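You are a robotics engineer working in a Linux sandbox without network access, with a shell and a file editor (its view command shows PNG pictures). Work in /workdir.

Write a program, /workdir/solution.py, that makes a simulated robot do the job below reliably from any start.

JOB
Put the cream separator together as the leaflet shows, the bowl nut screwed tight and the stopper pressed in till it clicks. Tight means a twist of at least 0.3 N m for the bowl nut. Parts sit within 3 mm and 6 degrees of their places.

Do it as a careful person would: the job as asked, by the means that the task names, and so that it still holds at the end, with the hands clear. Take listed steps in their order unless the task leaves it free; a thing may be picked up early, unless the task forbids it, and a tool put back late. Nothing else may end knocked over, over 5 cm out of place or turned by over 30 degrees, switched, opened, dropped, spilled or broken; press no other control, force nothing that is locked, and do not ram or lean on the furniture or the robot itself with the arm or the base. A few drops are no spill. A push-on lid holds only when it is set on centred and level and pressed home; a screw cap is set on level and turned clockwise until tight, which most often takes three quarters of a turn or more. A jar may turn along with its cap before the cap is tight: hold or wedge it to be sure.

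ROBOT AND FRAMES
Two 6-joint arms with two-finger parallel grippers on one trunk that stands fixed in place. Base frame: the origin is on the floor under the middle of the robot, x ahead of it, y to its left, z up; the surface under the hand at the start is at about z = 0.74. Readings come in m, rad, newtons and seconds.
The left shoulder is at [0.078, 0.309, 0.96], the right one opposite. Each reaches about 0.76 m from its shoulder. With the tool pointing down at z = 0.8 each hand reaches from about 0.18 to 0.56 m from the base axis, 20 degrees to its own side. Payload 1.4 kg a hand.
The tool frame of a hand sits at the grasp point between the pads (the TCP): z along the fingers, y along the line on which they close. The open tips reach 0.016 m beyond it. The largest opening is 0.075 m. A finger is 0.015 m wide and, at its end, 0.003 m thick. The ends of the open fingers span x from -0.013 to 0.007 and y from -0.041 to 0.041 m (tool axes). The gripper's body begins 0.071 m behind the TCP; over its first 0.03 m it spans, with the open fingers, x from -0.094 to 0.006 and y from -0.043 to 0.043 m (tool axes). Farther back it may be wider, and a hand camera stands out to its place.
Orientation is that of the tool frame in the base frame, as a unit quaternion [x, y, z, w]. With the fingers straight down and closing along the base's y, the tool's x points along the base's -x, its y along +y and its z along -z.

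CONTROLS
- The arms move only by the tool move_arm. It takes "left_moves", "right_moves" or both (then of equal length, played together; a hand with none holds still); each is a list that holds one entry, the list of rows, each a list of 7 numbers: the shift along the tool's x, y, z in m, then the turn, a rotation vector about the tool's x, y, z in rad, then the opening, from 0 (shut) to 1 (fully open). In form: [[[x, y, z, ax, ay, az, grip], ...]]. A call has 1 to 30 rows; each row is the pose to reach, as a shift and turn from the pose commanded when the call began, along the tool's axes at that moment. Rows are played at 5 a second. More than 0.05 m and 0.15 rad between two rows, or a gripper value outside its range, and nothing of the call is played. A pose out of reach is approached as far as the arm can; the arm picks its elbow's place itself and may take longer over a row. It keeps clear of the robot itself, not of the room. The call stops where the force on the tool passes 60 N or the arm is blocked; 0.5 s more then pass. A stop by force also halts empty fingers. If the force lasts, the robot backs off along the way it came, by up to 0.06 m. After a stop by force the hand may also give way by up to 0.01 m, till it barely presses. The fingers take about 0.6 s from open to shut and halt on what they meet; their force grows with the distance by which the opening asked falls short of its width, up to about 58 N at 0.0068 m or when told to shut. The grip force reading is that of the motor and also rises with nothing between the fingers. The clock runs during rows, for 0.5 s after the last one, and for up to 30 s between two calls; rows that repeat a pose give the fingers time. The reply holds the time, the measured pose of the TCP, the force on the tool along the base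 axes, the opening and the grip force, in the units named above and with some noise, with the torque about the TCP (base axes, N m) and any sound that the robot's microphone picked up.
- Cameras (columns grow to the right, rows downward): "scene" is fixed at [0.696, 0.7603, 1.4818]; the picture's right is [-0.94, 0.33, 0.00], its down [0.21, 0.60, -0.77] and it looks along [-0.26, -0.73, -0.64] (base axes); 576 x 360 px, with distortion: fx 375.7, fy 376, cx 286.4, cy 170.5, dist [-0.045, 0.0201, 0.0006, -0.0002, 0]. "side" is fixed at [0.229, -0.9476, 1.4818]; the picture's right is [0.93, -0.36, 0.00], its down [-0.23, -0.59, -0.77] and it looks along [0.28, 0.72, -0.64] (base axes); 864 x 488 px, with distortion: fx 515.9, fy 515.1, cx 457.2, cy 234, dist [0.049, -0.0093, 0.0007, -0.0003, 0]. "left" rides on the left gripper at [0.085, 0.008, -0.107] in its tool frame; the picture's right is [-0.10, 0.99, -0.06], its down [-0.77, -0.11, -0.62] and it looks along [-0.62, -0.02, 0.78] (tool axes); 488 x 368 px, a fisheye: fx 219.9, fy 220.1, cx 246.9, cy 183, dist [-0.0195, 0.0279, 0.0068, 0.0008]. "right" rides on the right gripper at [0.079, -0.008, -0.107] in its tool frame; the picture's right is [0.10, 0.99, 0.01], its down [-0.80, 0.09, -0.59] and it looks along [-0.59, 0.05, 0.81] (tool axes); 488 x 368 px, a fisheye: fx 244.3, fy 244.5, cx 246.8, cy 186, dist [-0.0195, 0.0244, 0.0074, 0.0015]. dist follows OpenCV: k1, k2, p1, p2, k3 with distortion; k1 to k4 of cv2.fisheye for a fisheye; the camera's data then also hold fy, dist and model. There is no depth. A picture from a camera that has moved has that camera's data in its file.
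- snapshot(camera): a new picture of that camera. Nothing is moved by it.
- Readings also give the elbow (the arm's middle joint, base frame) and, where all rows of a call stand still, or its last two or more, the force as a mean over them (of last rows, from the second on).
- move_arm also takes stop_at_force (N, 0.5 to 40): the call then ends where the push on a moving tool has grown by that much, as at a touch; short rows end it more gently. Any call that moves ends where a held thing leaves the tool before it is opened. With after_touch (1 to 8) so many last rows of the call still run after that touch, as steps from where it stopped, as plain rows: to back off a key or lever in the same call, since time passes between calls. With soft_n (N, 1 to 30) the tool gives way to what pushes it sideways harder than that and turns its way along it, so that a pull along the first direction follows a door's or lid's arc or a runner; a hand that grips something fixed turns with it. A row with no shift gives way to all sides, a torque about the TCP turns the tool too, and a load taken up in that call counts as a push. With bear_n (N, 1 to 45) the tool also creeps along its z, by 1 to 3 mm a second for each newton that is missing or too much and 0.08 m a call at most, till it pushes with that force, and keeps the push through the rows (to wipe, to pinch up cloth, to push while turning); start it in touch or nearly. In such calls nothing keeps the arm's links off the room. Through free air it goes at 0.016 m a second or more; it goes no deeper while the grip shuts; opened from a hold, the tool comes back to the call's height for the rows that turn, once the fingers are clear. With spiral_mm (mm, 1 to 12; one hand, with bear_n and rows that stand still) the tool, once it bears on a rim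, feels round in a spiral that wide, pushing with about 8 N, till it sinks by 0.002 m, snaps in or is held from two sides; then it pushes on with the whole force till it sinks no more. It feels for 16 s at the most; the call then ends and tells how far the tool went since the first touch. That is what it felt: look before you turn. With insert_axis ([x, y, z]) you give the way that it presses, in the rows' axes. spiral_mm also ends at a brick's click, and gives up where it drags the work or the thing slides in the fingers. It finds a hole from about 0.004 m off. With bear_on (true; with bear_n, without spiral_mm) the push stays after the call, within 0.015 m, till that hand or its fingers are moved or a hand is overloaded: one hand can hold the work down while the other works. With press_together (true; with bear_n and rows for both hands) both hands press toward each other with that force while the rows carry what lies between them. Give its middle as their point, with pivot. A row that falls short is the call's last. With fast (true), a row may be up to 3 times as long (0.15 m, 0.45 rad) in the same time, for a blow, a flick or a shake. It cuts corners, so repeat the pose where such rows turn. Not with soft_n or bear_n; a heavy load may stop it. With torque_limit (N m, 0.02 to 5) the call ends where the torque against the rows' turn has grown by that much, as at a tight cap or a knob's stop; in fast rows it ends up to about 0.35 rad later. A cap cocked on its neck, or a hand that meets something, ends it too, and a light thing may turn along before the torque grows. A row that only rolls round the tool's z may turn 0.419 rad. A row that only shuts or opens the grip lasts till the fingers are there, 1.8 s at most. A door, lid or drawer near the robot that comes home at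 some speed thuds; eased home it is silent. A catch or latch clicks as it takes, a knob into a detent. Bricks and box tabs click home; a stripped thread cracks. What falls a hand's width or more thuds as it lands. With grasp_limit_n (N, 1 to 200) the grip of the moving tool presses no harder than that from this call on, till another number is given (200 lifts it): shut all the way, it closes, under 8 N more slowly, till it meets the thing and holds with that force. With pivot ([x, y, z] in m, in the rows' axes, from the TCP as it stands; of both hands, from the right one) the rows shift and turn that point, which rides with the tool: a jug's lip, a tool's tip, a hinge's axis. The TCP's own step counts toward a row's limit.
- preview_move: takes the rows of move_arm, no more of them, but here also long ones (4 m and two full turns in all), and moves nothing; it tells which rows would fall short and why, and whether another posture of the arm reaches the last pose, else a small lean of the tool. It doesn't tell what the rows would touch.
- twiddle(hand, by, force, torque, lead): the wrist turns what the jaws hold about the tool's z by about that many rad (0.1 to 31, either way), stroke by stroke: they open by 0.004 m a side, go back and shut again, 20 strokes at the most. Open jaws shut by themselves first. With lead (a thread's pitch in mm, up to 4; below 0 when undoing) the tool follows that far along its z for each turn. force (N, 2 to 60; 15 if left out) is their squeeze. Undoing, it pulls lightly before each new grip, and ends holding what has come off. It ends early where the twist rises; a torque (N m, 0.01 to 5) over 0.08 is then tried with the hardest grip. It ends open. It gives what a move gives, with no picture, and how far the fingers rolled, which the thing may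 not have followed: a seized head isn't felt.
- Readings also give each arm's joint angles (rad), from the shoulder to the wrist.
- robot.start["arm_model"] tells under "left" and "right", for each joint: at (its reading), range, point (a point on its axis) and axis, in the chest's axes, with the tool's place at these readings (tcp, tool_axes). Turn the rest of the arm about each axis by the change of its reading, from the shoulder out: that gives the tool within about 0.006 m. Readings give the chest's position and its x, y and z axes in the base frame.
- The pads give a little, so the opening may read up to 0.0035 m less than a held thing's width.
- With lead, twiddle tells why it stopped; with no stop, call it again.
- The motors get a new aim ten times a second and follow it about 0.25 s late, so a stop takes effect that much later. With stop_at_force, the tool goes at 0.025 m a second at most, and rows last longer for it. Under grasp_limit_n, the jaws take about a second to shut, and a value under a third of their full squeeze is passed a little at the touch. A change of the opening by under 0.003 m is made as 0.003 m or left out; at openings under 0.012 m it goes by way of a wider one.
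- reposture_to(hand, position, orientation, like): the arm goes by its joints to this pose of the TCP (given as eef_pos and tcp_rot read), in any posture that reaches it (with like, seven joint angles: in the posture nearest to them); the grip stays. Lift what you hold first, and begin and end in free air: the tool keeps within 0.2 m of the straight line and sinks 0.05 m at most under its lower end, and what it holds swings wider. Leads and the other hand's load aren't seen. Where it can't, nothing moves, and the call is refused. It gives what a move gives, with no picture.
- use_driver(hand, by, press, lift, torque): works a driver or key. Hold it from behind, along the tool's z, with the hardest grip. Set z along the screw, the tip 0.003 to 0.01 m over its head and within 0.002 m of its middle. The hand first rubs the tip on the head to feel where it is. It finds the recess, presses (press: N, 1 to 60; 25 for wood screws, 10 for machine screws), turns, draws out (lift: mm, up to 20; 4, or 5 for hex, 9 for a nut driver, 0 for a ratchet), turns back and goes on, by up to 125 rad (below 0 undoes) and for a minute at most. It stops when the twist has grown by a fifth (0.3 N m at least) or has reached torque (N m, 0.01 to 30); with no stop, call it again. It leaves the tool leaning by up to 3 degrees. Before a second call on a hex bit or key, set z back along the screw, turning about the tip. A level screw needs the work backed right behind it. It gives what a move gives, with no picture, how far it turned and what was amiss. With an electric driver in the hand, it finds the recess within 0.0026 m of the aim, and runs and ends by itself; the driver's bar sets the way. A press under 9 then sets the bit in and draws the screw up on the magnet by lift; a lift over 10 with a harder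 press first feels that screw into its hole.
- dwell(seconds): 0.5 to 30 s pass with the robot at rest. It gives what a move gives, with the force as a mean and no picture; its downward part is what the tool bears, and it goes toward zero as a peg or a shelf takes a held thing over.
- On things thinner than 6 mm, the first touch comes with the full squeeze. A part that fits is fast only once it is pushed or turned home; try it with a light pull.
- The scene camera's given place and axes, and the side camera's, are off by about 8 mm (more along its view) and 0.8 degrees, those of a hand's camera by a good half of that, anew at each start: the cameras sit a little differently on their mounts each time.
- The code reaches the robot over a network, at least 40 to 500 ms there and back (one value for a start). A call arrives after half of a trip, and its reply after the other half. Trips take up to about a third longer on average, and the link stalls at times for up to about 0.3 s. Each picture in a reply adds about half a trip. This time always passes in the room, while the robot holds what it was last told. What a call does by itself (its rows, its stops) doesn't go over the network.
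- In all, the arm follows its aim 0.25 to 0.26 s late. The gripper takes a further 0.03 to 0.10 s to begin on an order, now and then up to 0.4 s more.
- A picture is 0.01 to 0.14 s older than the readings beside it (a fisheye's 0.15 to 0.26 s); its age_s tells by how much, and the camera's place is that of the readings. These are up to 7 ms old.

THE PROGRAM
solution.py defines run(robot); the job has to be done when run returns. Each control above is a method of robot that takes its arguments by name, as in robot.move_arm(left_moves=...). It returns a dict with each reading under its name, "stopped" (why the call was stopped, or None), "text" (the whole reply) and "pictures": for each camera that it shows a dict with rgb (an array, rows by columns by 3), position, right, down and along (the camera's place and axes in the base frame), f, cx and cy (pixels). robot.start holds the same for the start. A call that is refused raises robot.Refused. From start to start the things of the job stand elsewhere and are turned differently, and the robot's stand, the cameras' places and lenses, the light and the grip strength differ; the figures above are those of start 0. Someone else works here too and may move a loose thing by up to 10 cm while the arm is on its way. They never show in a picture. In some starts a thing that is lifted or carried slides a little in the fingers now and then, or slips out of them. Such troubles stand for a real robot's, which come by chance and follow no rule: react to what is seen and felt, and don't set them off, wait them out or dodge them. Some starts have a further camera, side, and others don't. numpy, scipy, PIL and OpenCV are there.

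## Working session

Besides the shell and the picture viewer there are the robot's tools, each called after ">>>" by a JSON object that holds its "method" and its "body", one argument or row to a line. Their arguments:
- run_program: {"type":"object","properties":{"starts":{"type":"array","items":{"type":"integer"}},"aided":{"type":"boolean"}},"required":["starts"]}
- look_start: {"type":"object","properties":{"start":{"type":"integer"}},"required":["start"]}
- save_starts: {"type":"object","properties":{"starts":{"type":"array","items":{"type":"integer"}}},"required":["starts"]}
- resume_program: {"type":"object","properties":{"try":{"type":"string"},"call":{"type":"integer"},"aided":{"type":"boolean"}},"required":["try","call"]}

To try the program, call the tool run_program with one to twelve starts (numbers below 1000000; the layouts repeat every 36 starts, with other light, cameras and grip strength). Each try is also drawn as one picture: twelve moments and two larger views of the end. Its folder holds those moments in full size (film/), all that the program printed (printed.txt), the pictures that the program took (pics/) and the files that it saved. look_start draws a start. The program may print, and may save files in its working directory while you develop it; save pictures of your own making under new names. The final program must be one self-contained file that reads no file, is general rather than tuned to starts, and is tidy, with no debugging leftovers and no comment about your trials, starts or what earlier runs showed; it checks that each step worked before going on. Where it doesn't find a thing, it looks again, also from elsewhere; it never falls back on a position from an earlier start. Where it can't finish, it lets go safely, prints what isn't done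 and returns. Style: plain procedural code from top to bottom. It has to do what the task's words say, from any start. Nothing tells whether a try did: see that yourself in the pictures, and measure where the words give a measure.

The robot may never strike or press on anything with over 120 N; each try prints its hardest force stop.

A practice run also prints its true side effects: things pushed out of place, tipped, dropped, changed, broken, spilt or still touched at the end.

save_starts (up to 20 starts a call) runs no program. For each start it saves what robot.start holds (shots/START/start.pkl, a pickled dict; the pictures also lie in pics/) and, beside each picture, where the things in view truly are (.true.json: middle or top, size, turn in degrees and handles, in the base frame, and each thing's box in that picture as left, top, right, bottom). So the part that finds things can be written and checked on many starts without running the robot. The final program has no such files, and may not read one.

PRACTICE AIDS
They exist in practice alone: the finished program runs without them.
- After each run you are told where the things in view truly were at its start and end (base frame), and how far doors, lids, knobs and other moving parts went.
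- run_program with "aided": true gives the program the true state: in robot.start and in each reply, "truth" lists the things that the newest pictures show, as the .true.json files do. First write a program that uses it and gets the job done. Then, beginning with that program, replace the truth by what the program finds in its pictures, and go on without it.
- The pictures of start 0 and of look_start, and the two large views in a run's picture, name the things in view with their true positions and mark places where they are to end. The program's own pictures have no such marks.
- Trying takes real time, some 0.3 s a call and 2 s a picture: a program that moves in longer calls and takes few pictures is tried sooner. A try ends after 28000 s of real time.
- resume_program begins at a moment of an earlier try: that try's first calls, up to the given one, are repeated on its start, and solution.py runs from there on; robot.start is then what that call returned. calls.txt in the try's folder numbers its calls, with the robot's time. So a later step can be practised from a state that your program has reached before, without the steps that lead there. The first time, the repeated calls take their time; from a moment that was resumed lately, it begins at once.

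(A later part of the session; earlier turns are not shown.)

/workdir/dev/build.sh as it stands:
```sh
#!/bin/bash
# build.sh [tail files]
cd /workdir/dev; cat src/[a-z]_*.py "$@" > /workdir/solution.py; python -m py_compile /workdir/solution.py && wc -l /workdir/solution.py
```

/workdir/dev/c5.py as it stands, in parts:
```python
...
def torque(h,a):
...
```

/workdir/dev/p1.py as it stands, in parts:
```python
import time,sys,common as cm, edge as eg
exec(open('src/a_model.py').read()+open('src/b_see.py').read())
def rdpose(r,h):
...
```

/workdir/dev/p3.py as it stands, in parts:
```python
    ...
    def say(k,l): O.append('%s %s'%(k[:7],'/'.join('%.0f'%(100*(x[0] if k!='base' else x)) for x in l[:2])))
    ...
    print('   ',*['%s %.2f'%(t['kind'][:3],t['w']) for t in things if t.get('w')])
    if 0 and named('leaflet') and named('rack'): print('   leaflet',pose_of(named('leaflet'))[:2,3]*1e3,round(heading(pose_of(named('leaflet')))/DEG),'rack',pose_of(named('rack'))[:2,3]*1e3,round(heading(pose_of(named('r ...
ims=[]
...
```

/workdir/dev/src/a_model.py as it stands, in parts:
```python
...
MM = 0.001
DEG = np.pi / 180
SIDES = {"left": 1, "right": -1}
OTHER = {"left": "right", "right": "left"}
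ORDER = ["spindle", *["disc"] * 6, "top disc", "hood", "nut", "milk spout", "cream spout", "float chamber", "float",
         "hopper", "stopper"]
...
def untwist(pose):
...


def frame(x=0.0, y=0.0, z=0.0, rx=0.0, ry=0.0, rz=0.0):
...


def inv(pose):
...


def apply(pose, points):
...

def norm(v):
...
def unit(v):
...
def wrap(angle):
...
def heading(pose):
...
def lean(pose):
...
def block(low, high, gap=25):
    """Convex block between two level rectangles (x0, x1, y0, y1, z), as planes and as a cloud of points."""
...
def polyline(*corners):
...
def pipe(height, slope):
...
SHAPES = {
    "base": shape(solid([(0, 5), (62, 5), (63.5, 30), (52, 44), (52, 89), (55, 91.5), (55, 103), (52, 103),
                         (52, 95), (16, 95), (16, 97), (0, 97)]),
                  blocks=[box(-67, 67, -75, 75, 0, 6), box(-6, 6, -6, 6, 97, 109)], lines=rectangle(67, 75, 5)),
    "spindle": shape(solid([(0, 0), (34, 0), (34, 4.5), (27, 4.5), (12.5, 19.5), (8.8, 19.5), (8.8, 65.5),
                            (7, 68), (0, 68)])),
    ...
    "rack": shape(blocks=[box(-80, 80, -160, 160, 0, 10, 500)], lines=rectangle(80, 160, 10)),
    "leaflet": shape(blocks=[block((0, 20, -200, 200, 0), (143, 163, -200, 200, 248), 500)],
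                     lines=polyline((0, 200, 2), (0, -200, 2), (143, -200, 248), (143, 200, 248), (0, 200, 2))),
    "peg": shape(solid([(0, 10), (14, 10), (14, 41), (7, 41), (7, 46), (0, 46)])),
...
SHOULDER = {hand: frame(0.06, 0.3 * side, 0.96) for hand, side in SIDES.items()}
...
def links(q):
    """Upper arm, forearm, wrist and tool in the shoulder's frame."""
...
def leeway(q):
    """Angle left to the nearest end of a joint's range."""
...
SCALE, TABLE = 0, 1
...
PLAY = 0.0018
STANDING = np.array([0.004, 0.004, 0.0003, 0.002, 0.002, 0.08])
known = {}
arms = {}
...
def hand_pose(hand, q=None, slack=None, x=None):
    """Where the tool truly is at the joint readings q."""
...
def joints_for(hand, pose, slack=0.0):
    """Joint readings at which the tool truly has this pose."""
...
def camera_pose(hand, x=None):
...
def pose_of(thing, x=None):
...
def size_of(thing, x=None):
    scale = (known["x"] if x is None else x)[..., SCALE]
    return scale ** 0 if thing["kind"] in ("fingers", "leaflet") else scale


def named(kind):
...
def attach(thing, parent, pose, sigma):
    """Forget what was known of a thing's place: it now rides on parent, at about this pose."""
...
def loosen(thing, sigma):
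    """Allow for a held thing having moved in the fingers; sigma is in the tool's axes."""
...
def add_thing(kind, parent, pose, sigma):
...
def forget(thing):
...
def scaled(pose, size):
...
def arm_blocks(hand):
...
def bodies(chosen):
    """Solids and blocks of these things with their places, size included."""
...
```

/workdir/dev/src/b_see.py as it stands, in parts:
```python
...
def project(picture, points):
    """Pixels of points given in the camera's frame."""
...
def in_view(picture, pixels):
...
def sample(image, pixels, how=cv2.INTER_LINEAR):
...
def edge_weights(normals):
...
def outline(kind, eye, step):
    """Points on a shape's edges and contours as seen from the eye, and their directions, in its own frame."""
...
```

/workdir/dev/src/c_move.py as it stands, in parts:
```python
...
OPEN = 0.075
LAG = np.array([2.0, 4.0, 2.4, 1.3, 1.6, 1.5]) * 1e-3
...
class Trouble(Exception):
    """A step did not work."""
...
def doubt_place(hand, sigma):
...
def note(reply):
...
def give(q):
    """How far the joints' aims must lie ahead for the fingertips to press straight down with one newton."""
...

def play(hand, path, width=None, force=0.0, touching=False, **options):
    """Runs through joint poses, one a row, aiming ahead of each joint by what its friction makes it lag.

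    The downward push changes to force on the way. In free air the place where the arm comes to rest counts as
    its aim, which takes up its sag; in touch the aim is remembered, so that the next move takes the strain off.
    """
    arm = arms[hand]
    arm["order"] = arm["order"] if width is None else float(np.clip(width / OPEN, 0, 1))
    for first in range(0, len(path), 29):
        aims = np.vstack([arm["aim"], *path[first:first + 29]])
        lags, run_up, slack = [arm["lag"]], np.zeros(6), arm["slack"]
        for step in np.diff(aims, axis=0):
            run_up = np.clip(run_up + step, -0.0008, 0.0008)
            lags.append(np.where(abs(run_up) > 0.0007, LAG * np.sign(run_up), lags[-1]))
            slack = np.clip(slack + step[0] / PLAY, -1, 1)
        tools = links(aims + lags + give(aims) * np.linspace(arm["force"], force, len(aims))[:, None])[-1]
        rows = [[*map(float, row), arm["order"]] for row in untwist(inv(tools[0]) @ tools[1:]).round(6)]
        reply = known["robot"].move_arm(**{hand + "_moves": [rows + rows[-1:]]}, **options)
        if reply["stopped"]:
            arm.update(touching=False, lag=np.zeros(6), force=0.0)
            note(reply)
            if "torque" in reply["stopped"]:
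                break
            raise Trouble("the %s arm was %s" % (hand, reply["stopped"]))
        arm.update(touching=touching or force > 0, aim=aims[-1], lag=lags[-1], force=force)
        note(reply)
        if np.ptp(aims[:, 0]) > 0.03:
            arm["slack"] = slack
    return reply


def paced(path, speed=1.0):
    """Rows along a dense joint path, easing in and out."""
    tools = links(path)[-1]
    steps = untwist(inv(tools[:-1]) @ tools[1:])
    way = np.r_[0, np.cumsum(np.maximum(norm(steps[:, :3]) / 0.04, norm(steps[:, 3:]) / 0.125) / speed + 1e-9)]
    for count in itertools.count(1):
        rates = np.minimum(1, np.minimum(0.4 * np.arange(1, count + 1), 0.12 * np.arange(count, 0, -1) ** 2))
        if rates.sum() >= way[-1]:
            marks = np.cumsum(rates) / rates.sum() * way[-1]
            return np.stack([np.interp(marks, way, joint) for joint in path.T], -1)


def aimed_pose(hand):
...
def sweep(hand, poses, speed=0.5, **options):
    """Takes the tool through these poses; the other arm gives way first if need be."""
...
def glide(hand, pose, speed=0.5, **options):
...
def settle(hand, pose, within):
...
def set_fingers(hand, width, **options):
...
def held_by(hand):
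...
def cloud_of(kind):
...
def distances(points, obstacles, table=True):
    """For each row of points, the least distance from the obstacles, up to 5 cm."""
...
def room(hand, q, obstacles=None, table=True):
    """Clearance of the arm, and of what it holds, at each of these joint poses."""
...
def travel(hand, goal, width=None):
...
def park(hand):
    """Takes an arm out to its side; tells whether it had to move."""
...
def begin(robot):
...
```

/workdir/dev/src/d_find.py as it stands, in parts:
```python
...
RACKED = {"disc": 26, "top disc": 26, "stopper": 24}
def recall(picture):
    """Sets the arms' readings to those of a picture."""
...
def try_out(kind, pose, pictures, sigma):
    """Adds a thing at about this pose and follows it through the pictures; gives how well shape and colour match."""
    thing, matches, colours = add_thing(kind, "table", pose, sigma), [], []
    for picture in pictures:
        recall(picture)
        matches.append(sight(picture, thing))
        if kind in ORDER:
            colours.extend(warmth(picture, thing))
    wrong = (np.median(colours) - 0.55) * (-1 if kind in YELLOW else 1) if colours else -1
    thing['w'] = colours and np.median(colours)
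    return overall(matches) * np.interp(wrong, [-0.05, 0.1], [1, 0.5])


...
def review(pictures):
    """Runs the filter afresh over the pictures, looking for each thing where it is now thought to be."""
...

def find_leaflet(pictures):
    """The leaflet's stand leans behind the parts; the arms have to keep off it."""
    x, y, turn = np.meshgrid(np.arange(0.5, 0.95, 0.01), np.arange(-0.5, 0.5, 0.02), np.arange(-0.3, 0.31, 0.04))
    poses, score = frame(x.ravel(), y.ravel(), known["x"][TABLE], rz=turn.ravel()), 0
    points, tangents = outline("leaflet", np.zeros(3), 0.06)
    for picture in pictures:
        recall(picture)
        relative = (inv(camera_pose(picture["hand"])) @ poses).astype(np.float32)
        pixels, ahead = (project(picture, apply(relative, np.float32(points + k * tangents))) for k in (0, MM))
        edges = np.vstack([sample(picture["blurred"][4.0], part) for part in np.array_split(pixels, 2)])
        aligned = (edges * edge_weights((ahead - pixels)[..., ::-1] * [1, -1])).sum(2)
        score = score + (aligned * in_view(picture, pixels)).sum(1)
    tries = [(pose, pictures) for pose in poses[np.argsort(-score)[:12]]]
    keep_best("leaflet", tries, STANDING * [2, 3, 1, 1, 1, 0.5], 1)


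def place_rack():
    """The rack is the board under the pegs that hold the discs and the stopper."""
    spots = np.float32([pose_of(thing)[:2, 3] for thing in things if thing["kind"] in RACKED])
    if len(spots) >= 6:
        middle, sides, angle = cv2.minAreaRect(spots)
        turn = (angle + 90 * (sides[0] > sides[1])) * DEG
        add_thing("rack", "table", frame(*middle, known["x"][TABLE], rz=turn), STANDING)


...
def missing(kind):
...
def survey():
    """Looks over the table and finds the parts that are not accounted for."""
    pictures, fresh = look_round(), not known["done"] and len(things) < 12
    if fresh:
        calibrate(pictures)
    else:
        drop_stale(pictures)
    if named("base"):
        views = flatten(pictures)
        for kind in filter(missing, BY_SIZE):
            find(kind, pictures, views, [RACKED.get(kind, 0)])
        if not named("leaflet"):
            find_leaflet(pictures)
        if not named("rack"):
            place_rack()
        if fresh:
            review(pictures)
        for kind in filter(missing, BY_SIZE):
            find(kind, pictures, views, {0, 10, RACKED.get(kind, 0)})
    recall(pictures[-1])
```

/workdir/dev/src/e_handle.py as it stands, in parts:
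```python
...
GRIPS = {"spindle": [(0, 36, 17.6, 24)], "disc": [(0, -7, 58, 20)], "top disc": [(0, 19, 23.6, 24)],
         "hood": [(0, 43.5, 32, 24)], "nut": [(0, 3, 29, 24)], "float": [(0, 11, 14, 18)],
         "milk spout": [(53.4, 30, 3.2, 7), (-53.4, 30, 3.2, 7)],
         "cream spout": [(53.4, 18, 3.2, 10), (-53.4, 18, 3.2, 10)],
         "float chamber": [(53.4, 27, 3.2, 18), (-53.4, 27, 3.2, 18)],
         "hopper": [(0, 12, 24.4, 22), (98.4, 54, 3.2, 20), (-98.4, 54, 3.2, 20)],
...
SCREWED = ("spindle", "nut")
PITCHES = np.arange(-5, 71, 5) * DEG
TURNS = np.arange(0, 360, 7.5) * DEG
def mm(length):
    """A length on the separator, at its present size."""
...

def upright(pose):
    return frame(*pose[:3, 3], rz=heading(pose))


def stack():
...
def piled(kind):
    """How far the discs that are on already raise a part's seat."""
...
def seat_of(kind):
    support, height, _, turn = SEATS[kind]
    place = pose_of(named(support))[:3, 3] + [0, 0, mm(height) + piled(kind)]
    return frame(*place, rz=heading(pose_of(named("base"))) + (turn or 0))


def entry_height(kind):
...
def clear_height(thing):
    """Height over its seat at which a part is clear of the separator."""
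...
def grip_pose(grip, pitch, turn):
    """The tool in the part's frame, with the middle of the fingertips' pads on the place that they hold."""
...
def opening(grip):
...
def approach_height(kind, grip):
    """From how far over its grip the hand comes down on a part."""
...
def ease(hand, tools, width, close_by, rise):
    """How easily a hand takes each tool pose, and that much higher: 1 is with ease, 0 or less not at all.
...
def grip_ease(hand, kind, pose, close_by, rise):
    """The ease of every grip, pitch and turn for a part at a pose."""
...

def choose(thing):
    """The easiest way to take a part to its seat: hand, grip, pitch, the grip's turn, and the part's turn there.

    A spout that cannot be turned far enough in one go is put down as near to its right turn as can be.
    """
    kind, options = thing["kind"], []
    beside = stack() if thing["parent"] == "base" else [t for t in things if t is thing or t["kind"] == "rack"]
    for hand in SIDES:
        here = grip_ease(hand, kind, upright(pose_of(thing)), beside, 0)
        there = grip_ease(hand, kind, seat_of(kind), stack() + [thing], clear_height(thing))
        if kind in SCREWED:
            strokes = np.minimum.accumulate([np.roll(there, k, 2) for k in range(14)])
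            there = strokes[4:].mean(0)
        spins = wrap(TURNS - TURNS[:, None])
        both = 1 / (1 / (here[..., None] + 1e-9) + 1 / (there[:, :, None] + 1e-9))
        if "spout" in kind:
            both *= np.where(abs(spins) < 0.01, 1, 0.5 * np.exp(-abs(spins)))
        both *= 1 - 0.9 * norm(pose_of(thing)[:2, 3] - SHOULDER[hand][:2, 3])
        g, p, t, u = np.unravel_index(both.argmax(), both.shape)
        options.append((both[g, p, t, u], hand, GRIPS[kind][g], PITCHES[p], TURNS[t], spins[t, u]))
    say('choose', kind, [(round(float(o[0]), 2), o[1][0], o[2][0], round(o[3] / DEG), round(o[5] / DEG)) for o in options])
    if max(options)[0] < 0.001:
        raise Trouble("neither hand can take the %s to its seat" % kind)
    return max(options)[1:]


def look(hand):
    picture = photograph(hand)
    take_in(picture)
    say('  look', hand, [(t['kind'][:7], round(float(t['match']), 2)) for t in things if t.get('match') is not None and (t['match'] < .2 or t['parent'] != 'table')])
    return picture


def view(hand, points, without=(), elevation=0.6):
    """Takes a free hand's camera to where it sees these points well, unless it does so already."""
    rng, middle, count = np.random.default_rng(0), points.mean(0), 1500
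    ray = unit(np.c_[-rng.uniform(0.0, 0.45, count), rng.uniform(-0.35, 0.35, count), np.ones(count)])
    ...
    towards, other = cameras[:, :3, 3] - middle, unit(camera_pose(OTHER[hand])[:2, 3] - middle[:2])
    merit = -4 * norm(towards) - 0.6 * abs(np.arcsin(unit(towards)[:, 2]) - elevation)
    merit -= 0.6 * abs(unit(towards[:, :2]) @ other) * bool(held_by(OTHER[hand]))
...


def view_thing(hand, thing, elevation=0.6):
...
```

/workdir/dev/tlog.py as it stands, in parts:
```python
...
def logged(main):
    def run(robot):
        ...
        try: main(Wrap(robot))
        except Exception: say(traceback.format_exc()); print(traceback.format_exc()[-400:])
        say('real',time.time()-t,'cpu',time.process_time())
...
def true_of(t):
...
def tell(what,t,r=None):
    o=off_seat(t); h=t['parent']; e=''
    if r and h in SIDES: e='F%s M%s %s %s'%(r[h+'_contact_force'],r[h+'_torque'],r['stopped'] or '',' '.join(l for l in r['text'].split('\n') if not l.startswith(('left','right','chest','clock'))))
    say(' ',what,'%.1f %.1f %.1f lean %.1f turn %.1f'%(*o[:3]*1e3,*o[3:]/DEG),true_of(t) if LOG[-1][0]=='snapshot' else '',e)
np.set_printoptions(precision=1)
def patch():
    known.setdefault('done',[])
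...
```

View /workdir/pics/a.png

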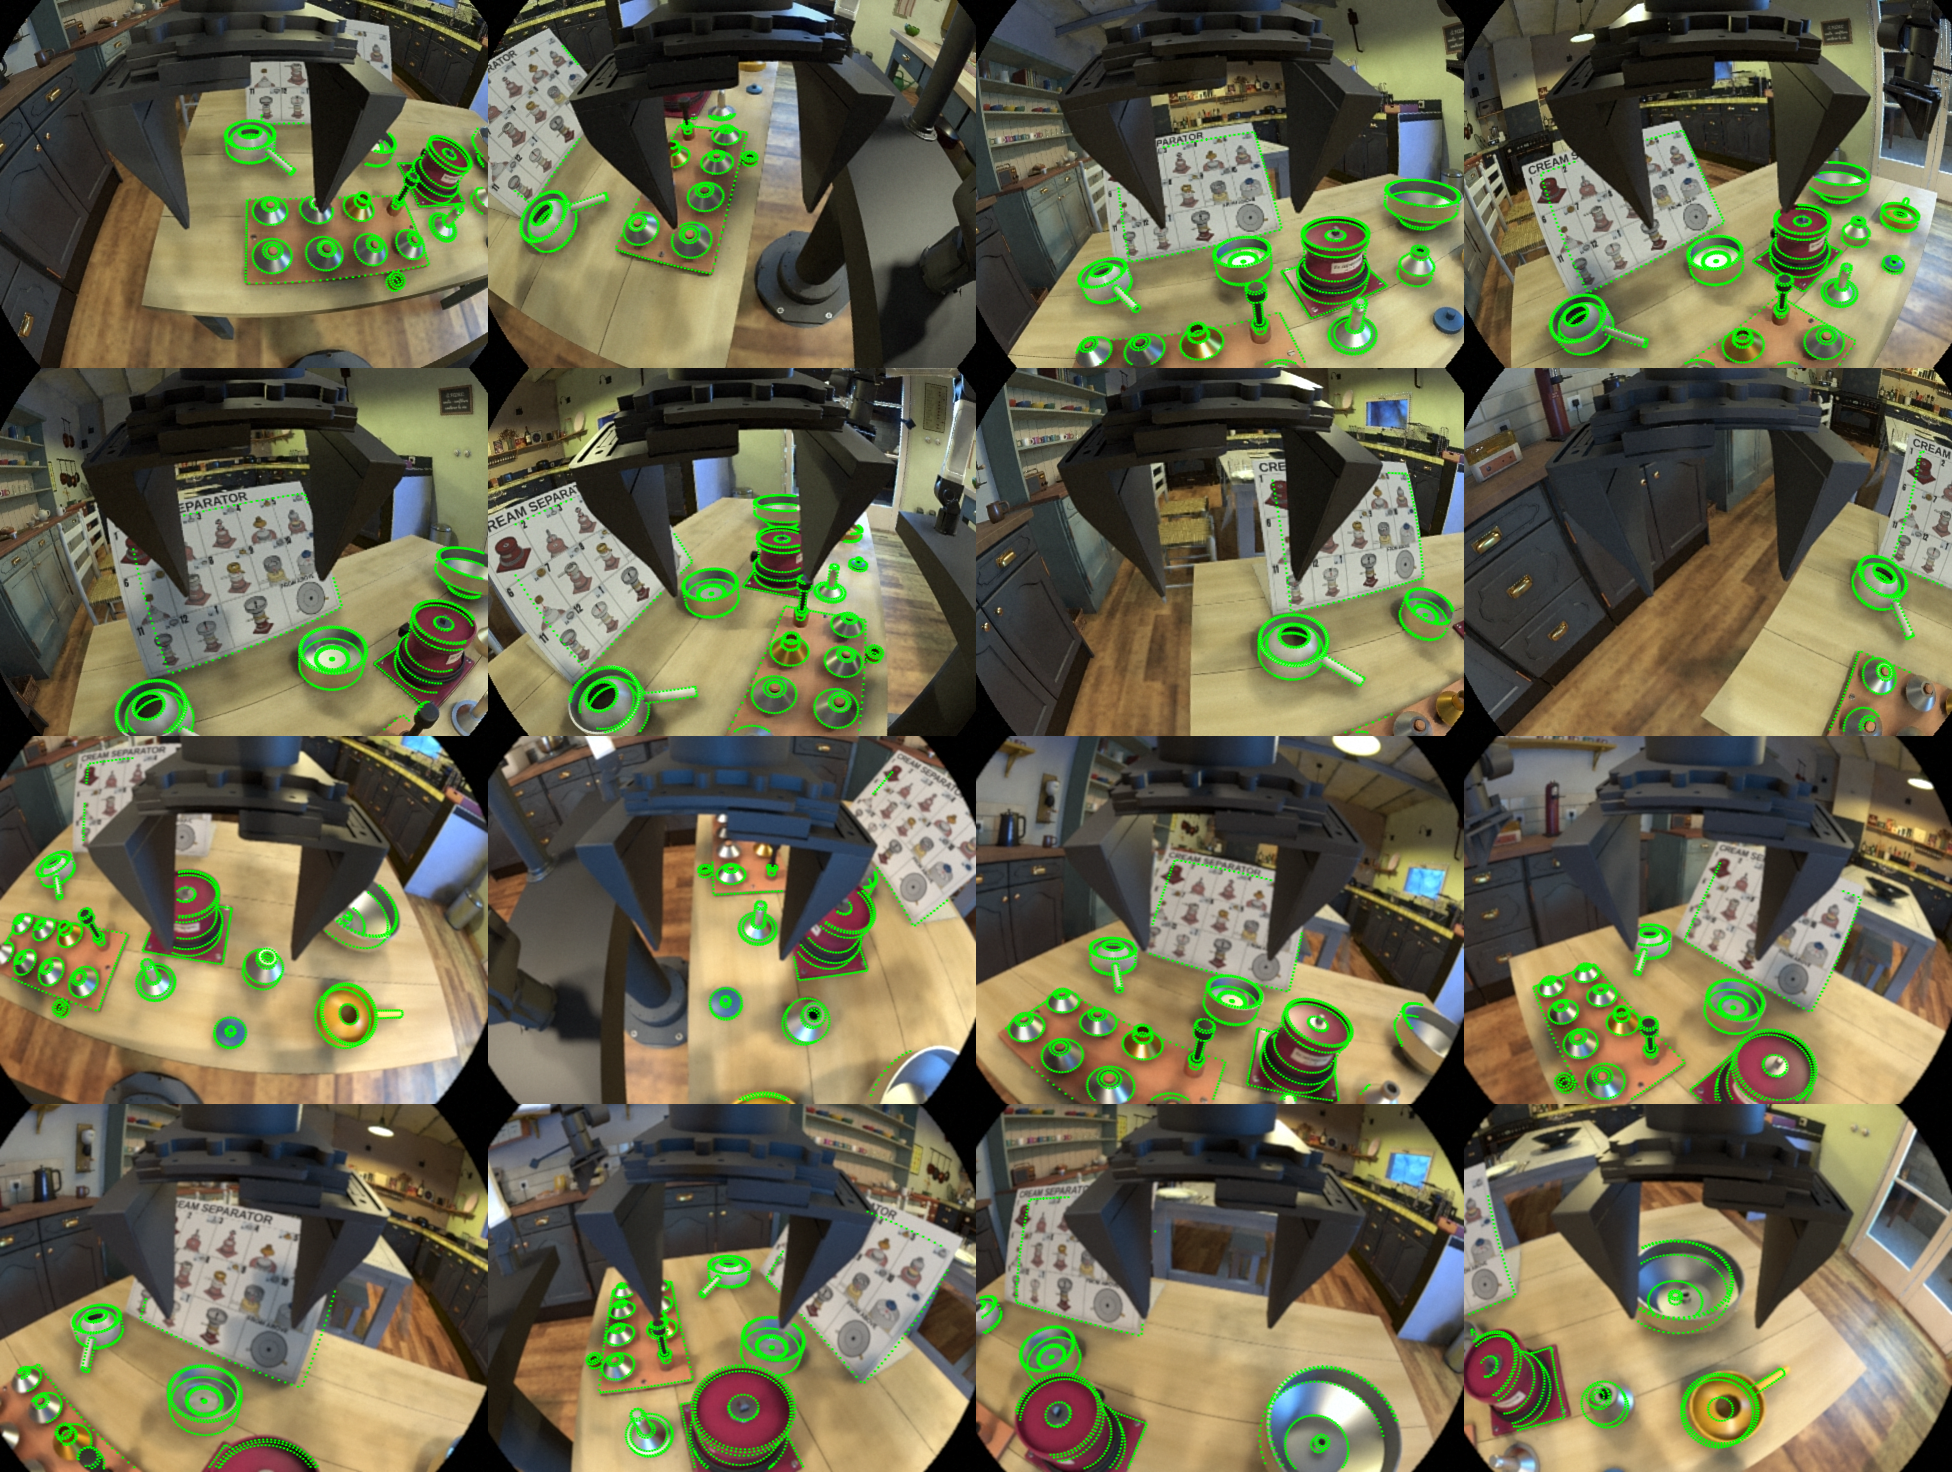

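```bash
cd /workdir/dev; python - <<'E'
p='src/d_find.py'; s=open(p).read()
a=s.index('def find_leaflet'); b=s.index('def place_rack')
s=s[:a]+'''def edge_votes(pictures, poses, points, tangents, blur):
    """For each pose, how well these outline points lie on edges in the pictures."""
    score = np.zeros(len(poses))
    for picture, first in itertools.product(pictures, range(0, len(poses), 4000)):
        recall(picture)
        relative = np.float32(inv(camera_pose(picture["hand"])) @ poses[first:first + 4000])
        pixels, ahead = (project(picture, apply(relative, np.float32(points + k * tangents))) for k in (0, MM))
        aligned = sample(picture["blurred"][blur], pixels) * edge_weights((ahead - pixels)[..., ::-1] * [1, -1])
        score[first:first + 4000] += (aligned.sum(2) * in_view(picture, pixels)).mean(1)
    return score


def find_leaflet(pictures):
    """The leaflet's stand leans behind the parts; the arms have to keep off it."""
    rng = np.random.default_rng(0)
    tries = rng.uniform([0.5, -0.5, -0.3, 0.92], [0.95, 0.5, 0.3, 1.08], (30000, 4))
    for blur in (4.0, 4.0, 2.0):
        poses = frame(*tries.T[:2], known["x"][TABLE], rz=tries[:, 2])
        poses[:, :3, :3] *= tries[:, 3, None, None]
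        best = tries[np.argsort(-edge_votes(pictures, poses, *outline("leaflet", np.zeros(3), 0.06), blur))[:20]]
        tries = rng.normal(best, [0.005, 0.008, 0.02, 0.02], (100, 20, 4)).reshape(-1, 4)
    x, y, turn, size = best[0]
    add_thing("leaflet", "table", frame(x, y, known["x"][TABLE], rz=turn), STANDING)["size"] = size


'''+s[b:]
s=s.replace('''        if kind in ORDER:
            colours''','''        if kind != "stopper":
            colours''').replace("    thing['w'] = colours and np.median(colours)\n","")
s=s.replace('''        if fresh:
            review(pictures)
''','''        if fresh:
            review(pictures)
            known["area"] = cv2.convexHull(np.float32([pose_of(thing)[:2, 3] for thing in things]))
''')
open(p,'w').write(s)
p='src/a_model.py'; s=open(p).read()
s=s.replace('''    return scale ** 0 if thing["kind"] in ("fingers", "leaflet") else scale''','''    return np.full_like(scale, thing.get("size", 1)) if thing["kind"] in ("fingers", "leaflet") else scale''')
open(p,'w').write(s)
p='src/c_move.py'; s=open(p).read()
a=s.index('def play('); b=s.index('def paced')
s=s[:a]+'''def play(hand, path, width=None, force=0.0, touching=False, **options):
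    """Runs through joint poses, one a row, aiming ahead of each joint by what its friction makes it lag.

    The downward push changes to force on the way, or is given for each row. In free air the place where the arm
    comes to rest counts as its aim, which takes up its sag; in touch the aim is remembered, so that the next move
    takes the strain off.
    """
    arm = arms[hand]
    arm["order"] = arm["order"] if width is None else float(np.clip(width / OPEN, 0, 1))
    forces = force if np.ndim(force) else np.linspace(arm["force"], force, len(path) + 1)[1:]
    for first in range(0, len(path), 29):
        aims, pushes = np.vstack([arm["aim"], *path[first:first + 29]]), np.r_[arm["force"], forces[first:first + 29]]
        lags, run_up, slack = [arm["lag"]], np.zeros(6), arm["slack"]
        for step in np.diff(aims, axis=0):
            run_up = np.clip(run_up + step, -0.0008, 0.0008)
            lags.append(np.where(abs(run_up) > 0.0007, LAG * np.sign(run_up), lags[-1]))
            slack = np.clip(slack + step[0] / PLAY, -1, 1)
        tools = links(aims + lags + give(aims) * pushes[:, None])[-1]
        rows = [[*map(float, row), arm["order"]] for row in untwist(inv(tools[0]) @ tools[1:]).round(6)]
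        reply = known["robot"].move_arm(**{hand + "_moves": [rows + rows[-1:]]}, **options)
        if reply["stopped"]:
            arm.update(touching=False, lag=np.zeros(6), force=0.0)
            note(reply)
            if "torque" in reply["stopped"]:
                break
            raise Trouble("the %s arm was %s" % (hand, reply["stopped"]))
        arm.update(touching=touching or pushes[-1] > 0, aim=aims[-1], lag=lags[-1], force=pushes[-1])
        note(reply)
        if np.ptp(aims[:, 0]) > 0.03:
            arm["slack"] = slack
    return reply


'''+s[b:]
open(p,'w').write(s)

p='src/e_handle.py'; s=open(p).read()
s=s.replace('''def upright(pose):
    return frame(*pose[:3, 3], rz=heading(pose))
''','''def resting(thing):
    """A thing's pose, taken as upright unless it clearly leans."""
    pose = pose_of(thing)
    return pose if lean(pose) > 0.06 else frame(*pose[:3, 3], rz=heading(pose))
''')
s=s.replace('''    place = pose_of(named(support))[:3, 3] + [0, 0, mm(height) + piled(kind)]
    return frame(*place, rz=heading(pose_of(named("base"))) + (turn or 0))
''','''    below, base = pose_of(named(support)), pose_of(named("base"))
    middle = 0.7 * below[:2, 3] + 0.3 * base[:2, 3]
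    return frame(*middle, below[2, 3] + mm(height) + piled(kind), rz=heading(base) + (turn or 0))
''')
a=s.index('def choose('); b=s.index('def look(')
s=s[:a]+'''def seat_ease(hand, thing):
    """The ease of the grips at a part's seat; one that is turned there needs room for a stroke."""
    there = grip_ease(hand, thing["kind"], seat_of(thing["kind"]), stack() + [thing], clear_height(thing))
    if thing["kind"] in SCREWED:
        return np.minimum.accumulate([np.roll(there, k, 2) for k in range(14)])[4:].mean(0)
    return there


def easiest(kind, start, here, there):
    """The easiest way between two places: its ease, the hand, the grip, the hold, and the part's turn on the way.

    A spout that cannot be turned far enough in one go is put down as near to its right turn as can be.
    """
    options, spins = [], wrap(TURNS - TURNS[:, None])
    for hand in SIDES:
        both = 1 / (1 / (here[hand][..., None] + 1e-9) + 1 / (there[hand][:, :, None] + 1e-9))
        if "spout" in kind:
            both *= np.where(abs(spins) < 0.01, 1, 0.5 * np.exp(-abs(spins)))
        both *= max(0.1, 1 - 0.9 * norm(start[:2, 3] - SHOULDER[hand][:2, 3]))
        g, p, t, u = np.unravel_index(both.argmax(), both.shape)
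        grip = GRIPS[kind][g]
        options.append((both[g, p, t, u], hand, grip, grip_pose(grip, PITCHES[p], TURNS[t]), spins[t, u]))
    return max(options, key=lambda option: option[0])


def free_spots(thing):
    """Some places on the table, among those of the parts, where a thing can stand."""
    rng = np.random.default_rng(len(known["x"]))
    x, y, turn = rng.uniform([0.2, -0.45, -np.pi], [0.6, 0.45, np.pi], (600, 3)).T
    spots = frame(x, y, known["x"][TABLE], rz=turn)
    spots = spots[[cv2.pointPolygonTest(known["area"], spot, False) > 0 for spot in zip(x, y)]]
    others = bodies(t for t in things if t is not thing)
    clear = distances(apply(scaled(spots, size_of(thing)), cloud_of(thing["kind"])), others, table=False)
    return spots[clear > 0.018][:16]


def choose(thing):
    """How to take a part: hand, grip, hold and turn, and a spot on the table if it has to stop over there."""
    kind, start = thing["kind"], resting(thing)
    beside = stack() if thing["parent"] == "base" else [t for t in things if t is thing or t["kind"] == "rack"]
    here = {hand: grip_ease(hand, kind, start, beside, 0) for hand in SIDES}
    there = {hand: seat_ease(hand, thing) for hand in SIDES}
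    best, *way = *easiest(kind, start, here, there), None
    for spot in free_spots(thing) if best < 0.025 else []:
        stop = {hand: grip_ease(hand, kind, spot, [thing], 0.035) for hand in SIDES}
        first, second = easiest(kind, start, here, stop), easiest(kind, spot, stop, there)
        worth = 1 / (1 / first[0] + 3 / second[0])
        if worth > best:
            best, way = worth, [*first[1:], spot]
    say('choose', kind, round(best, 3), way[0], way[1][0], round((np.pi - lean(way[2])) / DEG), round(way[3] / DEG), way[4] is not None and way[4][:2, 3] * 1e3)
    if best < 0.001:
        raise Trouble("neither hand can take the %s" % kind)
    return way


'''+s[b:]
s=s.replace("merit = -4 * norm(towards) - 0.6 * abs(np.arcsin(unit(towards)[:, 2]) - elevation)","merit = -4 * norm(towards) - 1.5 * abs(np.arcsin(unit(towards)[:, 2]) - elevation) - 0.15 * abs(q[:, 4])")
open(p,'w').write(s)
E
cat > src/f_fit.py <<'E'


# ---------------------------------------------------------------- picking and placing

IN_HAND = np.array([0.0015, 0.0005, 0.0015, 0.025, 0.05, 0.025])
JUST_PUT = np.array([0.0015, 0.0015, 0.003, 0.03, 0.03, 0.03])
SEATED = np.array([0.0005, 0.0005, 0.0008, 0.003, 0.003, 0.02])


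def go(hand, pose, width=None):
    goal = joints_for(hand, pose)
    if leeway(goal) < -0.012:
        raise Trouble("a pose is out of reach")
    if room(hand, goal[None], arm_blocks(OTHER[hand]), table=False)[0] < 0.03:
        park(OTHER[hand])
    travel(hand, goal, width)


def rise(hand, height, speed=0.25):
    """Takes the tool straight up, as far as the arm reaches."""
    poses = frame(z=np.linspace(0, height, 25)) @ hand_pose(hand)
    reached = np.r_[leeway(joints_for(hand, poses[1:])) > -0.01, False].argmin()
    if reached:
        glide(hand, poses[reached], speed)


def gripping(hand, grip):
    return max(mm(grip[2]) - 0.0045, 0.0003) < arms[hand]["width"] < mm(grip[2]) + 0.0015


def close_on(thing, hand, grip):
    """Shuts the fingers and checks by their width that they have the part."""
    set_fingers(hand, 0)
    say(' shut', arms[hand]["width"], round(mm(grip[2]), 4))
    if not gripping(hand, grip):
        set_fingers(hand, opening(grip))
        raise Trouble("the fingers missed the %s" % thing["kind"])


def take_hold(thing, hand, grip, hold):
    kind = thing["kind"]
    above = frame(z=approach_height(kind, grip))
    go(hand, above @ resting(thing) @ hold, opening(grip))
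    doubt_place(hand, 0.003)
    look(hand)
    say('pick', kind, hand, thing["match"], untwist(inv(above @ resting(thing) @ hold) @ hand_pose(hand)) * 1e3)
    if (thing["match"] or 0) < 0.25 and not thing["home"]:
        forget(thing)
        raise Trouble("the %s is not where it was" % kind)
    settle(hand, above @ resting(thing) @ hold, 0.2 * grip[3] * MM)
    glide(hand, resting(thing) @ hold, 0.2)
    look(hand)
    say(' down', thing["match"], untwist(inv(resting(thing) @ hold) @ hand_pose(hand)) * 1e3)
    settle(hand, resting(thing) @ hold, 0.0018)
    close_on(thing, hand, grip)
    if kind in RACKED and pose_of(thing)[2, 3] - known["x"][TABLE] > 0.018 and thing["parent"] == "table":
        add_thing("peg", "table", frame(*pose_of(thing)[:2, 3], known["x"][TABLE]), STANDING)
    tool = hand_pose(hand)
    aside = (inv(tool) @ pose_of(thing) @ hold)[1, 3]
    attach(thing, hand, tool @ frame(y=-aside) @ inv(tool) @ pose_of(thing), np.zeros(6))
    loosen(thing, IN_HAND)
    thing.update(grip=grip, hold=hold)


def check_hold(thing):
    """Sees how a part lies in the fingers, since it may have slid."""
    hand = thing["parent"]
    if not gripping(hand, thing["grip"]):
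        raise Trouble("the %s has slipped" % thing["kind"])
    loosen(thing, IN_HAND)
    look(hand)
    say(' hold', thing["match"], untwist(inv(hand_pose(hand)) @ pose_of(thing) @ thing["hold"]) * 1e3, arms[hand]["width"], true_of(thing))


def bringing(thing, pose):
    """The tool's pose that has the held thing at this pose."""
    return pose @ frame(rz=thing["spin"]) @ inv(pose_of(thing)) @ hand_pose(thing["parent"])


def over_seat(thing, height):
    return bringing(thing, seat_of(thing["kind"]) @ frame(z=height))


def off_seat(thing):
    """A thing's shift from its seat, its lean and its turn."""
    pose = inv(seat_of(thing["kind"])) @ pose_of(thing)
    return np.r_[pose[:3, 3], lean(pose), heading(pose)]


def in_guide(thing):
    off = off_seat(thing)
    return norm(off[:2]) < 0.005 and off[2] < entry_height(thing["kind"]) - 0.0005 and off[3] < 0.15


def line_up(thing):
    """Brings a held part to just over its guide, checked by both hands' cameras."""
    hand, entry = thing["parent"], entry_height(thing["kind"])
    go(hand, over_seat(thing, clear_height(thing)))
    check_hold(thing)
    tell('above', thing)
    settle(hand, over_seat(thing, clear_height(thing)), 0.004)
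    glide(hand, over_seat(thing, entry + 0.008), 0.3)
    view_thing(OTHER[hand], thing)
    look(OTHER[hand])
    tell('other', thing)
    settle(hand, over_seat(thing, entry + 0.003), 0.001)
    tell('entry', thing)


def sink(thing, height):
    """Lowers a part to this height over its seat without leaning on it; tells whether it got there."""
    for beyond in (0.0005, 0.0035):
        r = glide(thing["parent"], over_seat(thing, height - beyond), 0.12, touching=True)
        tell('lowered', thing, r)
        if off_seat(thing)[2] < height + 0.002:
            break
    return off_seat(thing)[2] < height + 0.0025


def lower(thing, height):
    """Lets a part down its guide, feeling round if it catches on the way."""
    hand, angle = thing["parent"], np.linspace(0, 3 * np.pi, 49)
    for radius in (0.002, 0.004, 0.006, 0.009):
        if sink(thing, height):
            return
        say('WIGGLE', radius)
        reach = radius * np.minimum(1, np.minimum(angle, angle[::-1]) / 1.5)
        glide(hand, over_seat(thing, max(off_seat(thing)[2] - 0.003, height)), force=2.0)
        sweep(hand, frame(reach * np.cos(angle), reach * np.sin(angle)) @ aimed_pose(hand), 0.07, force=2.0)
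    if not sink(thing, height + 0.0015):
        raise Trouble("the %s does not go down" % thing["kind"])


def let_go(thing, parent, pose):
    """Takes the strain off the arm, opens the fingers and draws them up; the part is left at about this pose."""
    hand = thing["parent"]
    if arms[hand]["touching"]:
        glide(hand, hand_pose(hand), touching=True)
    set_fingers(hand, opening(thing["grip"]))
    attach(thing, parent, pose, JUST_PUT if parent == "base" else STANDING)
    for other in stack():
        known["P"][other["at"][5], other["at"][5]] += 0.04 ** 2 * ("spout" in other["kind"])
    rise(hand, approach_height(thing["kind"], thing["grip"]))
    look(hand)
    thing["best"] = thing["match"] or 0
    look(OTHER[hand])
    thing["best"] = max(thing["best"], thing["match"] or 0)
    tell('released %.2f' % thing["best"], thing)


def leave_on_seat(thing):
    off = off_seat(thing)
    height = 0 if thing["kind"] in ("disc", "float", "stopper") else off[2]
    let_go(thing, "base", seat_of(thing["kind"]) @ frame(z=height, rz=off[4]))


def set_down(thing, spot):
    hand = thing["parent"]
    go(hand, bringing(thing, spot @ frame(z=0.03)))
    check_hold(thing)
    glide(hand, bringing(thing, spot @ frame(z=-0.003)), 0.15, touching=True)
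    let_go(thing, "table", frame(*pose_of(thing)[:2, 3], known["x"][TABLE], rz=heading(pose_of(thing))))


# ---------------------------------------------------------------- turning and pressing

TIGHT = 0.55


def about(thing, angle):
    """A turn about the upright through a thing."""
    foot = frame(*pose_of(thing)[:3, 3])
    return foot @ frame(rz=angle) @ inv(foot)


def free_turn(hand, thing, way):
    """How far the hand can turn about a thing on the separator: anticlockwise if way is 1, clockwise if -1."""
    angles = way * np.arange(0, 181, 2.5) * DEG
    easy = ease(hand, about(thing, angles) @ hand_pose(hand), 0.05, stack(), 0.004)
    reached = np.minimum.accumulate(easy) > min(easy[0], 0.05) - 0.01
    return way * np.max(abs(angles) * (reached & (easy >= min(0.15, 0.6 * easy[reached].max()))))


def grip_anew(thing):
    """Opens the fingers round a part that stands on the separator, turns back and grips it again."""
    hand, height = thing["parent"], off_seat(thing)[2]
    set_fingers(hand, opening(thing["grip"]))
    attach(thing, "base", seat_of(thing["kind"]) @ frame(z=height, rz=off_seat(thing)[4]), SEATED * 2)
    back = free_turn(hand, thing, 1)
    sweep(hand, about(thing, np.linspace(0, back, 33)) @ aimed_pose(hand), 1.1)
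    thing["rest"] = thing["rest"] @ frame(rz=back)
    look(hand)
    settle(hand, resting(thing) @ thing["hold"], 0.0015)
    tell('anew', thing)
    close_on(thing, hand, thing["grip"])
    attach(thing, hand, pose_of(thing), np.zeros(6))
    loosen(thing, IN_HAND / 3)
    thing["spin"] = off_seat(thing)[4]


def stroke(thing, angle, speed, torque):
    """Turns a held part on its seat under a light push; tells whether the twist reached this torque."""
    hand = thing["parent"]
    if not arms[hand]["force"]:
        glide(hand, over_seat(thing, off_seat(thing)[2] - 0.001), force=2.5)
    poses = about(thing, np.linspace(0, angle, 33)) @ aimed_pose(hand)
    reply = sweep(hand, poses, speed, force=2.5, torque_limit=torque)
    thing["spin"] = off_seat(thing)[4]
    tell('stroke %.0f' % (angle / DEG), thing, reply)
    return bool(reply["stopped"])


def turn_onto_shaft(spindle):
    """Turns the spindle until its socket drops onto the motor's square shaft."""
    lower(spindle, entry_height("spindle"))
    for _ in range(16):
        if off_seat(spindle)[2] < 0.0045:
            break
        angle = free_turn(spindle["parent"], spindle, -1)
        if angle > -5 * DEG:
            grip_anew(spindle)
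        else:
            stroke(spindle, max(angle, -12 * DEG), 0.3, 0.25)
    lower(spindle, 0)


def pull_tight(nut):
    """Winds up the wrist against the nut in small steps; gives the twist that the nut bears."""
    hand, twists = nut["parent"], [0, 0]
    while min(twists[-2:]) < TIGHT and len(twists) < 12:
        reply = sweep(hand, about(nut, np.linspace(0, -0.025, 5)) @ aimed_pose(hand), 0.2, touching=True)
        twists.append(reply[hand + "_torque"][2])
    say('  twists', twists[2:], reply[hand + "_finger_force"])
    return min(twists[-2:])


def screw_tight(nut):
    for _ in range(70):
        angle = free_turn(nut["parent"], nut, -1)
        if stroke(nut, angle, 0.5 if off_seat(nut)[2] < 0.003 else 1.1, 0.3):
            if free_turn(nut["parent"], nut, -1) > -0.25:
                grip_anew(nut)
            if pull_tight(nut) > 0.7 * TIGHT:
                if off_seat(nut)[2] < 0.0035:
                    nut["fast"] = True
                    return
                say('COCKED')
                stroke(nut, free_turn(nut["parent"], nut, 1), 0.5, 1.0)
        grip_anew(nut)
    raise Trouble("the nut does not get tight")


def best_hold(thing, grip, holds, push):
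    """The hand and the hold for working on a part of the separator, pushing down with up to this force."""
    options, tools = [], resting(thing) @ holds
    for hand in SIDES:
        q = joints_for(hand, tools)
        merit = ease(hand, tools, opening(grip), stack(), approach_height(thing["kind"], grip))
        merit = np.minimum(merit, leeway(q + push * give(q)) / 0.2 + 0.3).clip(0, 0.5)
        merit *= np.exp(-abs(q[:, 4]) - 0.6 * abs(lean(tools) - 155 * DEG))
        options.append((merit.max(), hand, holds[merit.argmax()]))
    merit, hand, hold = max(options, key=lambda option: option[0])
    say('best hold', thing["kind"], merit, hand, 180 - lean(hold) / DEG)
    if merit <= 0:
        raise Trouble("neither hand can work on the %s" % thing["kind"])
    return hand, grip, hold


def press_home(stopper):
    """Grips the stopper's knob and pushes it straight down, each time harder, until it clicks."""
    grip = GRIPS["stopper"][0]
    take_hold(stopper, *best_hold(stopper, grip, grip_pose(grip, PITCHES[:, None], TURNS).reshape(-1, 4, 4), 50))
    hand = stopper["parent"]
    play(hand, [arms[hand]["aim"]] * 5, force=14.0)
    for peak in range(19, 56, 5):
        ramp = np.arange(14, peak + 1, 5)
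        reply = play(hand, [arms[hand]["q"]] * (2 * len(ramp) + 1), force=np.r_[ramp, peak, ramp[::-1]])
        tell('press %d w %.4f' % (peak, arms[hand]["width"]), stopper, reply)
        stopper["fast"] = stopper.get("fast") or "snap" in reply["text"] or "click" in reply["text"]
        if (stopper["fast"] and not known.get('probe')) or off_seat(stopper)[2] < -0.025:
            break
    play(hand, [arms[hand]["q"]] * 3, force=6.0)
    play(hand, [arms[hand]["q"]] * 3, touching=True)
    tell('relaxed', stopper)
    leave_on_seat(stopper)


def straighten(spout):
    """Turns a spout that has been dragged round back to its place, by its pipe."""
    reach, _, height = SHAPES[spout["kind"]]["solids"][1]["place"][:3] @ [0, 0, 0.06, 1] / MM
    grip = (0, height - 10, 14, 20)
    take_hold(spout, *best_hold(spout, grip, frame(mm(reach)) @ grip_pose(grip, PITCHES, np.pi), 0))
    hand = spout["parent"]
    sweep(hand, about(spout, np.linspace(0, -off_seat(spout)[4], 9)) @ aimed_pose(hand), 0.1, touching=True)
    leave_on_seat(spout)
    pin(spout)


# ---------------------------------------------------------------- the job

def pin(thing):
    off = off_seat(thing)
    attach(thing, "base", seat_of(thing["kind"]) @ frame(*off[:2] / 3, off[2], rz=off[4]), SEATED)


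def fit(thing):
    """Takes a part to its seat, or to a spot on the table from which it can be taken there."""
    kind, spot = thing["kind"], None
    entered = thing["parent"] == "base" and kind in ("nut", "stopper") and in_guide(thing)
    if kind == "stopper" and entered:
        return press_home(thing)
    if thing["parent"] not in SIDES:
        hand, grip, hold, thing["spin"], spot = choose(thing)
        height = clear_height(thing) if thing["parent"] == "base" else 0.035
        take_hold(thing, hand, grip, hold)
        if not entered:
            rise(hand, height)
            check_hold(thing)
    if entered:
        thing["spin"] = off_seat(thing)[4]
    elif spot is not None:
        return set_down(thing, spot)
    else:
        line_up(thing)
    if kind == "spindle":
        turn_onto_shaft(thing)
    elif kind == "nut":
        if not entered:
            lower(thing, entry_height("nut"))
        screw_tight(thing)
    elif kind == "float":
        settle(thing["parent"], over_seat(thing, 0.0025), 0.0007)
        tell('hover', thing)
    else:
        lower(thing, {"disc": 0.014, "stopper": 0.007}.get(kind, 0))
    return leave_on_seat(thing)


def inspect(thing):
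    """Looks again, with both hands, for a part that should be on the separator."""
    attach(thing, "base", seat_of(thing["kind"]) @ frame(z=0.002, rz=thing["spin"]), JUST_PUT * [3, 3, 2, 3, 3, 4])
    thing["best"] = 0
    for hand in SIDES:
        view_thing(hand, thing)
        look(hand)
        thing["best"] = max(thing["best"], thing["match"] or 0)
    tell('INSPECTED %.2f' % thing["best"], thing)


def is_home(thing):
    kind = thing["kind"]
    if thing["parent"] != "base":
        return False
    if thing["best"] < 0.3:
        inspect(thing)
    if thing["best"] < 0.3:
        forget(thing)
        raise Trouble("the %s is not on the separator" % kind)
    off = abs(off_seat(thing))
    placed = norm(off[:2]) < (0.0017 if kind == "float" else 0.0028) and off[2] < 0.003 and off[3] < 4 * DEG
    turned = "spout" not in kind or off[4] < 3 * DEG
    return placed and turned and (kind not in ("nut", "stopper") or thing.get("fast"))


def next_part(kind):
    """The part of this kind that is to go on next; if none is known, the table is searched."""
    for searches_left in (3, 2, 1, 0):
        loose = [thing for thing in things if thing["kind"] == kind and not thing["home"]]
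        if loose:
            return max(loose, key=lambda thing: (thing["parent"] != "table", pose_of(thing)[0, 3]))
        if searches_left:
            survey()
    return None


def back_off():
    """After a step has failed, gets both hands clear and sees whether a held part is still there."""
    for hand in SIDES:
        thing = held_by(hand)
        if thing or arms[hand]["touching"]:
            play(hand, [arms[hand]["q"]] * 4, touching=True)
        if thing and not gripping(hand, thing["grip"]):
            say('LOST', thing["kind"], pose_of(thing)[:3, 3] * 1e3, arms[hand]["width"])
            set_fingers(hand, opening(thing["grip"]))
            if norm(off_seat(thing)[:2]) < 0.03:
                attach(thing, "base", seat_of(thing["kind"]), JUST_PUT)
                thing["best"] = 0
            else:
                forget(thing)
            rise(hand, 0.04)
        elif thing and thing["kind"] in ("nut", "stopper") and in_guide(thing) or thing and thing["home"]:
            leave_on_seat(thing)
        elif thing and norm(off_seat(thing)[:2]) < 0.03:
            rise(hand, max(clear_height(thing) - off_seat(thing)[2], 0.002))
        elif room(hand, arms[hand]["q"][None])[0] < 0.02:
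            rise(hand, 0.04)


def install(kind):
    """Gets a part of this kind into its place, trying again where a step fails; tells whether it is there."""
    for _ in range(10):
        try:
            thing = next_part(kind)
            if thing is None:
                print("The %s is nowhere to be seen." % kind)
                return False
            if is_home(thing):
                for covered in [t for t in stack() if t["kind"] == "disc" and t["home"]]:
                    forget(covered)
                pin(thing)
                thing["home"] = True
                known["done"].append(kind)
                say('HOME', kind)
                return True
            fit(thing)
        except (Trouble, known["robot"].Refused) as trouble:
            say('TROUBLE', trouble)
            print("Trying the %s again: %s." % (kind, trouble))
            back_off()
            if missing(kind):
                survey()
    return False


def assemble():
    for hand in SIDES:
        if hand_pose(hand)[2, 3] < 0.99:
            rise(hand, 0.99 - hand_pose(hand)[2, 3], 1.0)
    while known["rounds"] < 3 and any(map(missing, ORDER)):
        survey()
    for kind in ORDER:
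        if not install(kind):
            return
        for spout in [thing for name in ("milk spout", "cream spout") for thing in stack() if thing["kind"] == name]:
            if abs(off_seat(spout)[4]) > 3.5 * DEG:
                straighten(spout)


def run(robot):
    begin(robot)
    try:
        assemble()
    except (Trouble, robot.Refused) as trouble:
        print("Stopping: %s." % trouble)
    for hand in [*SIDES] * 2:
        park(hand)
    left = ORDER[len(known["done"]):]
    print("Not done: " + ", ".join(left) if left else "The separator is put together.")
E
python - <<'E'
p='/workdir/dev/tlog.py'; s=open(p).read()
s=s[:s.index('def patch')]
s=s.replace("print(traceback.format_exc()[-400:])","print(traceback.format_exc()[-150:])")
s=s.replace("r['stopped'] or '',","'',").replace("' '.join(l for l in r['text']","' '.join(l[:60] for l in r['text']")
open(p,'w').write(s)
E
cat > x13.py <<'E'
known['probe']=True
run=logged(run)
E
./build.sh tlog.py x13.py; sed -i "/t.get('w')/d; s/if 0 and named/if named/; s/'rack',pose/round(named('leaflet')['size'],2),'rack',pose/" p3.py;  python p3.py 8:24 8:3
```

```text
1850 /workdir/solution.py
8:24 40s chi 74 max 3.6 base 186/176 base 177/169 hopper 35/14 cream s 25/20 milk sp 49/19 float c 31/12 cream s 33/7 top dis 40/16 disc 37/16 stopper 41/8 hood 40/12 spindle 46/13 float 43/14 nut 47/9
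  s 1.017/1.005 dz 4.0 yaw -4.5/-6 spi 6 dis 7 dis 5 dis 5 dis 4 dis 8 dis 6 bra 7 hoo 8 mil 12 (2) cre 10 (0) cha 10 flo 5 hop 21 nut 4 sto 7
   leaflet [755.6  20.7] -1 1.11 rack [407.5 102.6] 175
8:3 41s chi 24 max 1.4 base 210/201 base 208/208 hopper 57/13 cream s 59/22 milk sp 46/30 float c 49/14 top dis 42/18 disc 37/18 stopper 51/13 hood 54/16 spindle 50/14 float 45/14 nut 57/11
  s 1.054/1.050 dz 5.9 yaw -6.0/-6 spi 10 dis 13 dis 12 dis 13 dis 12 dis 13 dis 12 bra 12 hoo 10 mil 11 (0) cre 12 (0) cha 9 flo 9 hop 10 nut 12 sto 11
   leaflet [652.3 150.7] -9 1.08 rack [321.1 284.7] 174
```

```bash
cd /workdir/dev; python - <<'E'
p='src/a_model.py'; s=open(p).read()
s=s.replace("block((0, 20, -200, 200, 0), (143, 163, -200, 200, 248), 500)","block((0, 20, -212, 212, 0), (152, 172, -212, 212, 263), 500)").replace("polyline((0, 200, 2), (0, -200, 2), (143, -200, 248), (143, 200, 248), (0, 200, 2))","polyline((0, 212, 2), (0, -212, 2), (152, -212, 263), (152, 212, 263), (0, 212, 2))")
open(p,'w').write(s)
E
./build.sh tlog.py x13.py
```

```text
1850 /workdir/solution.py
```

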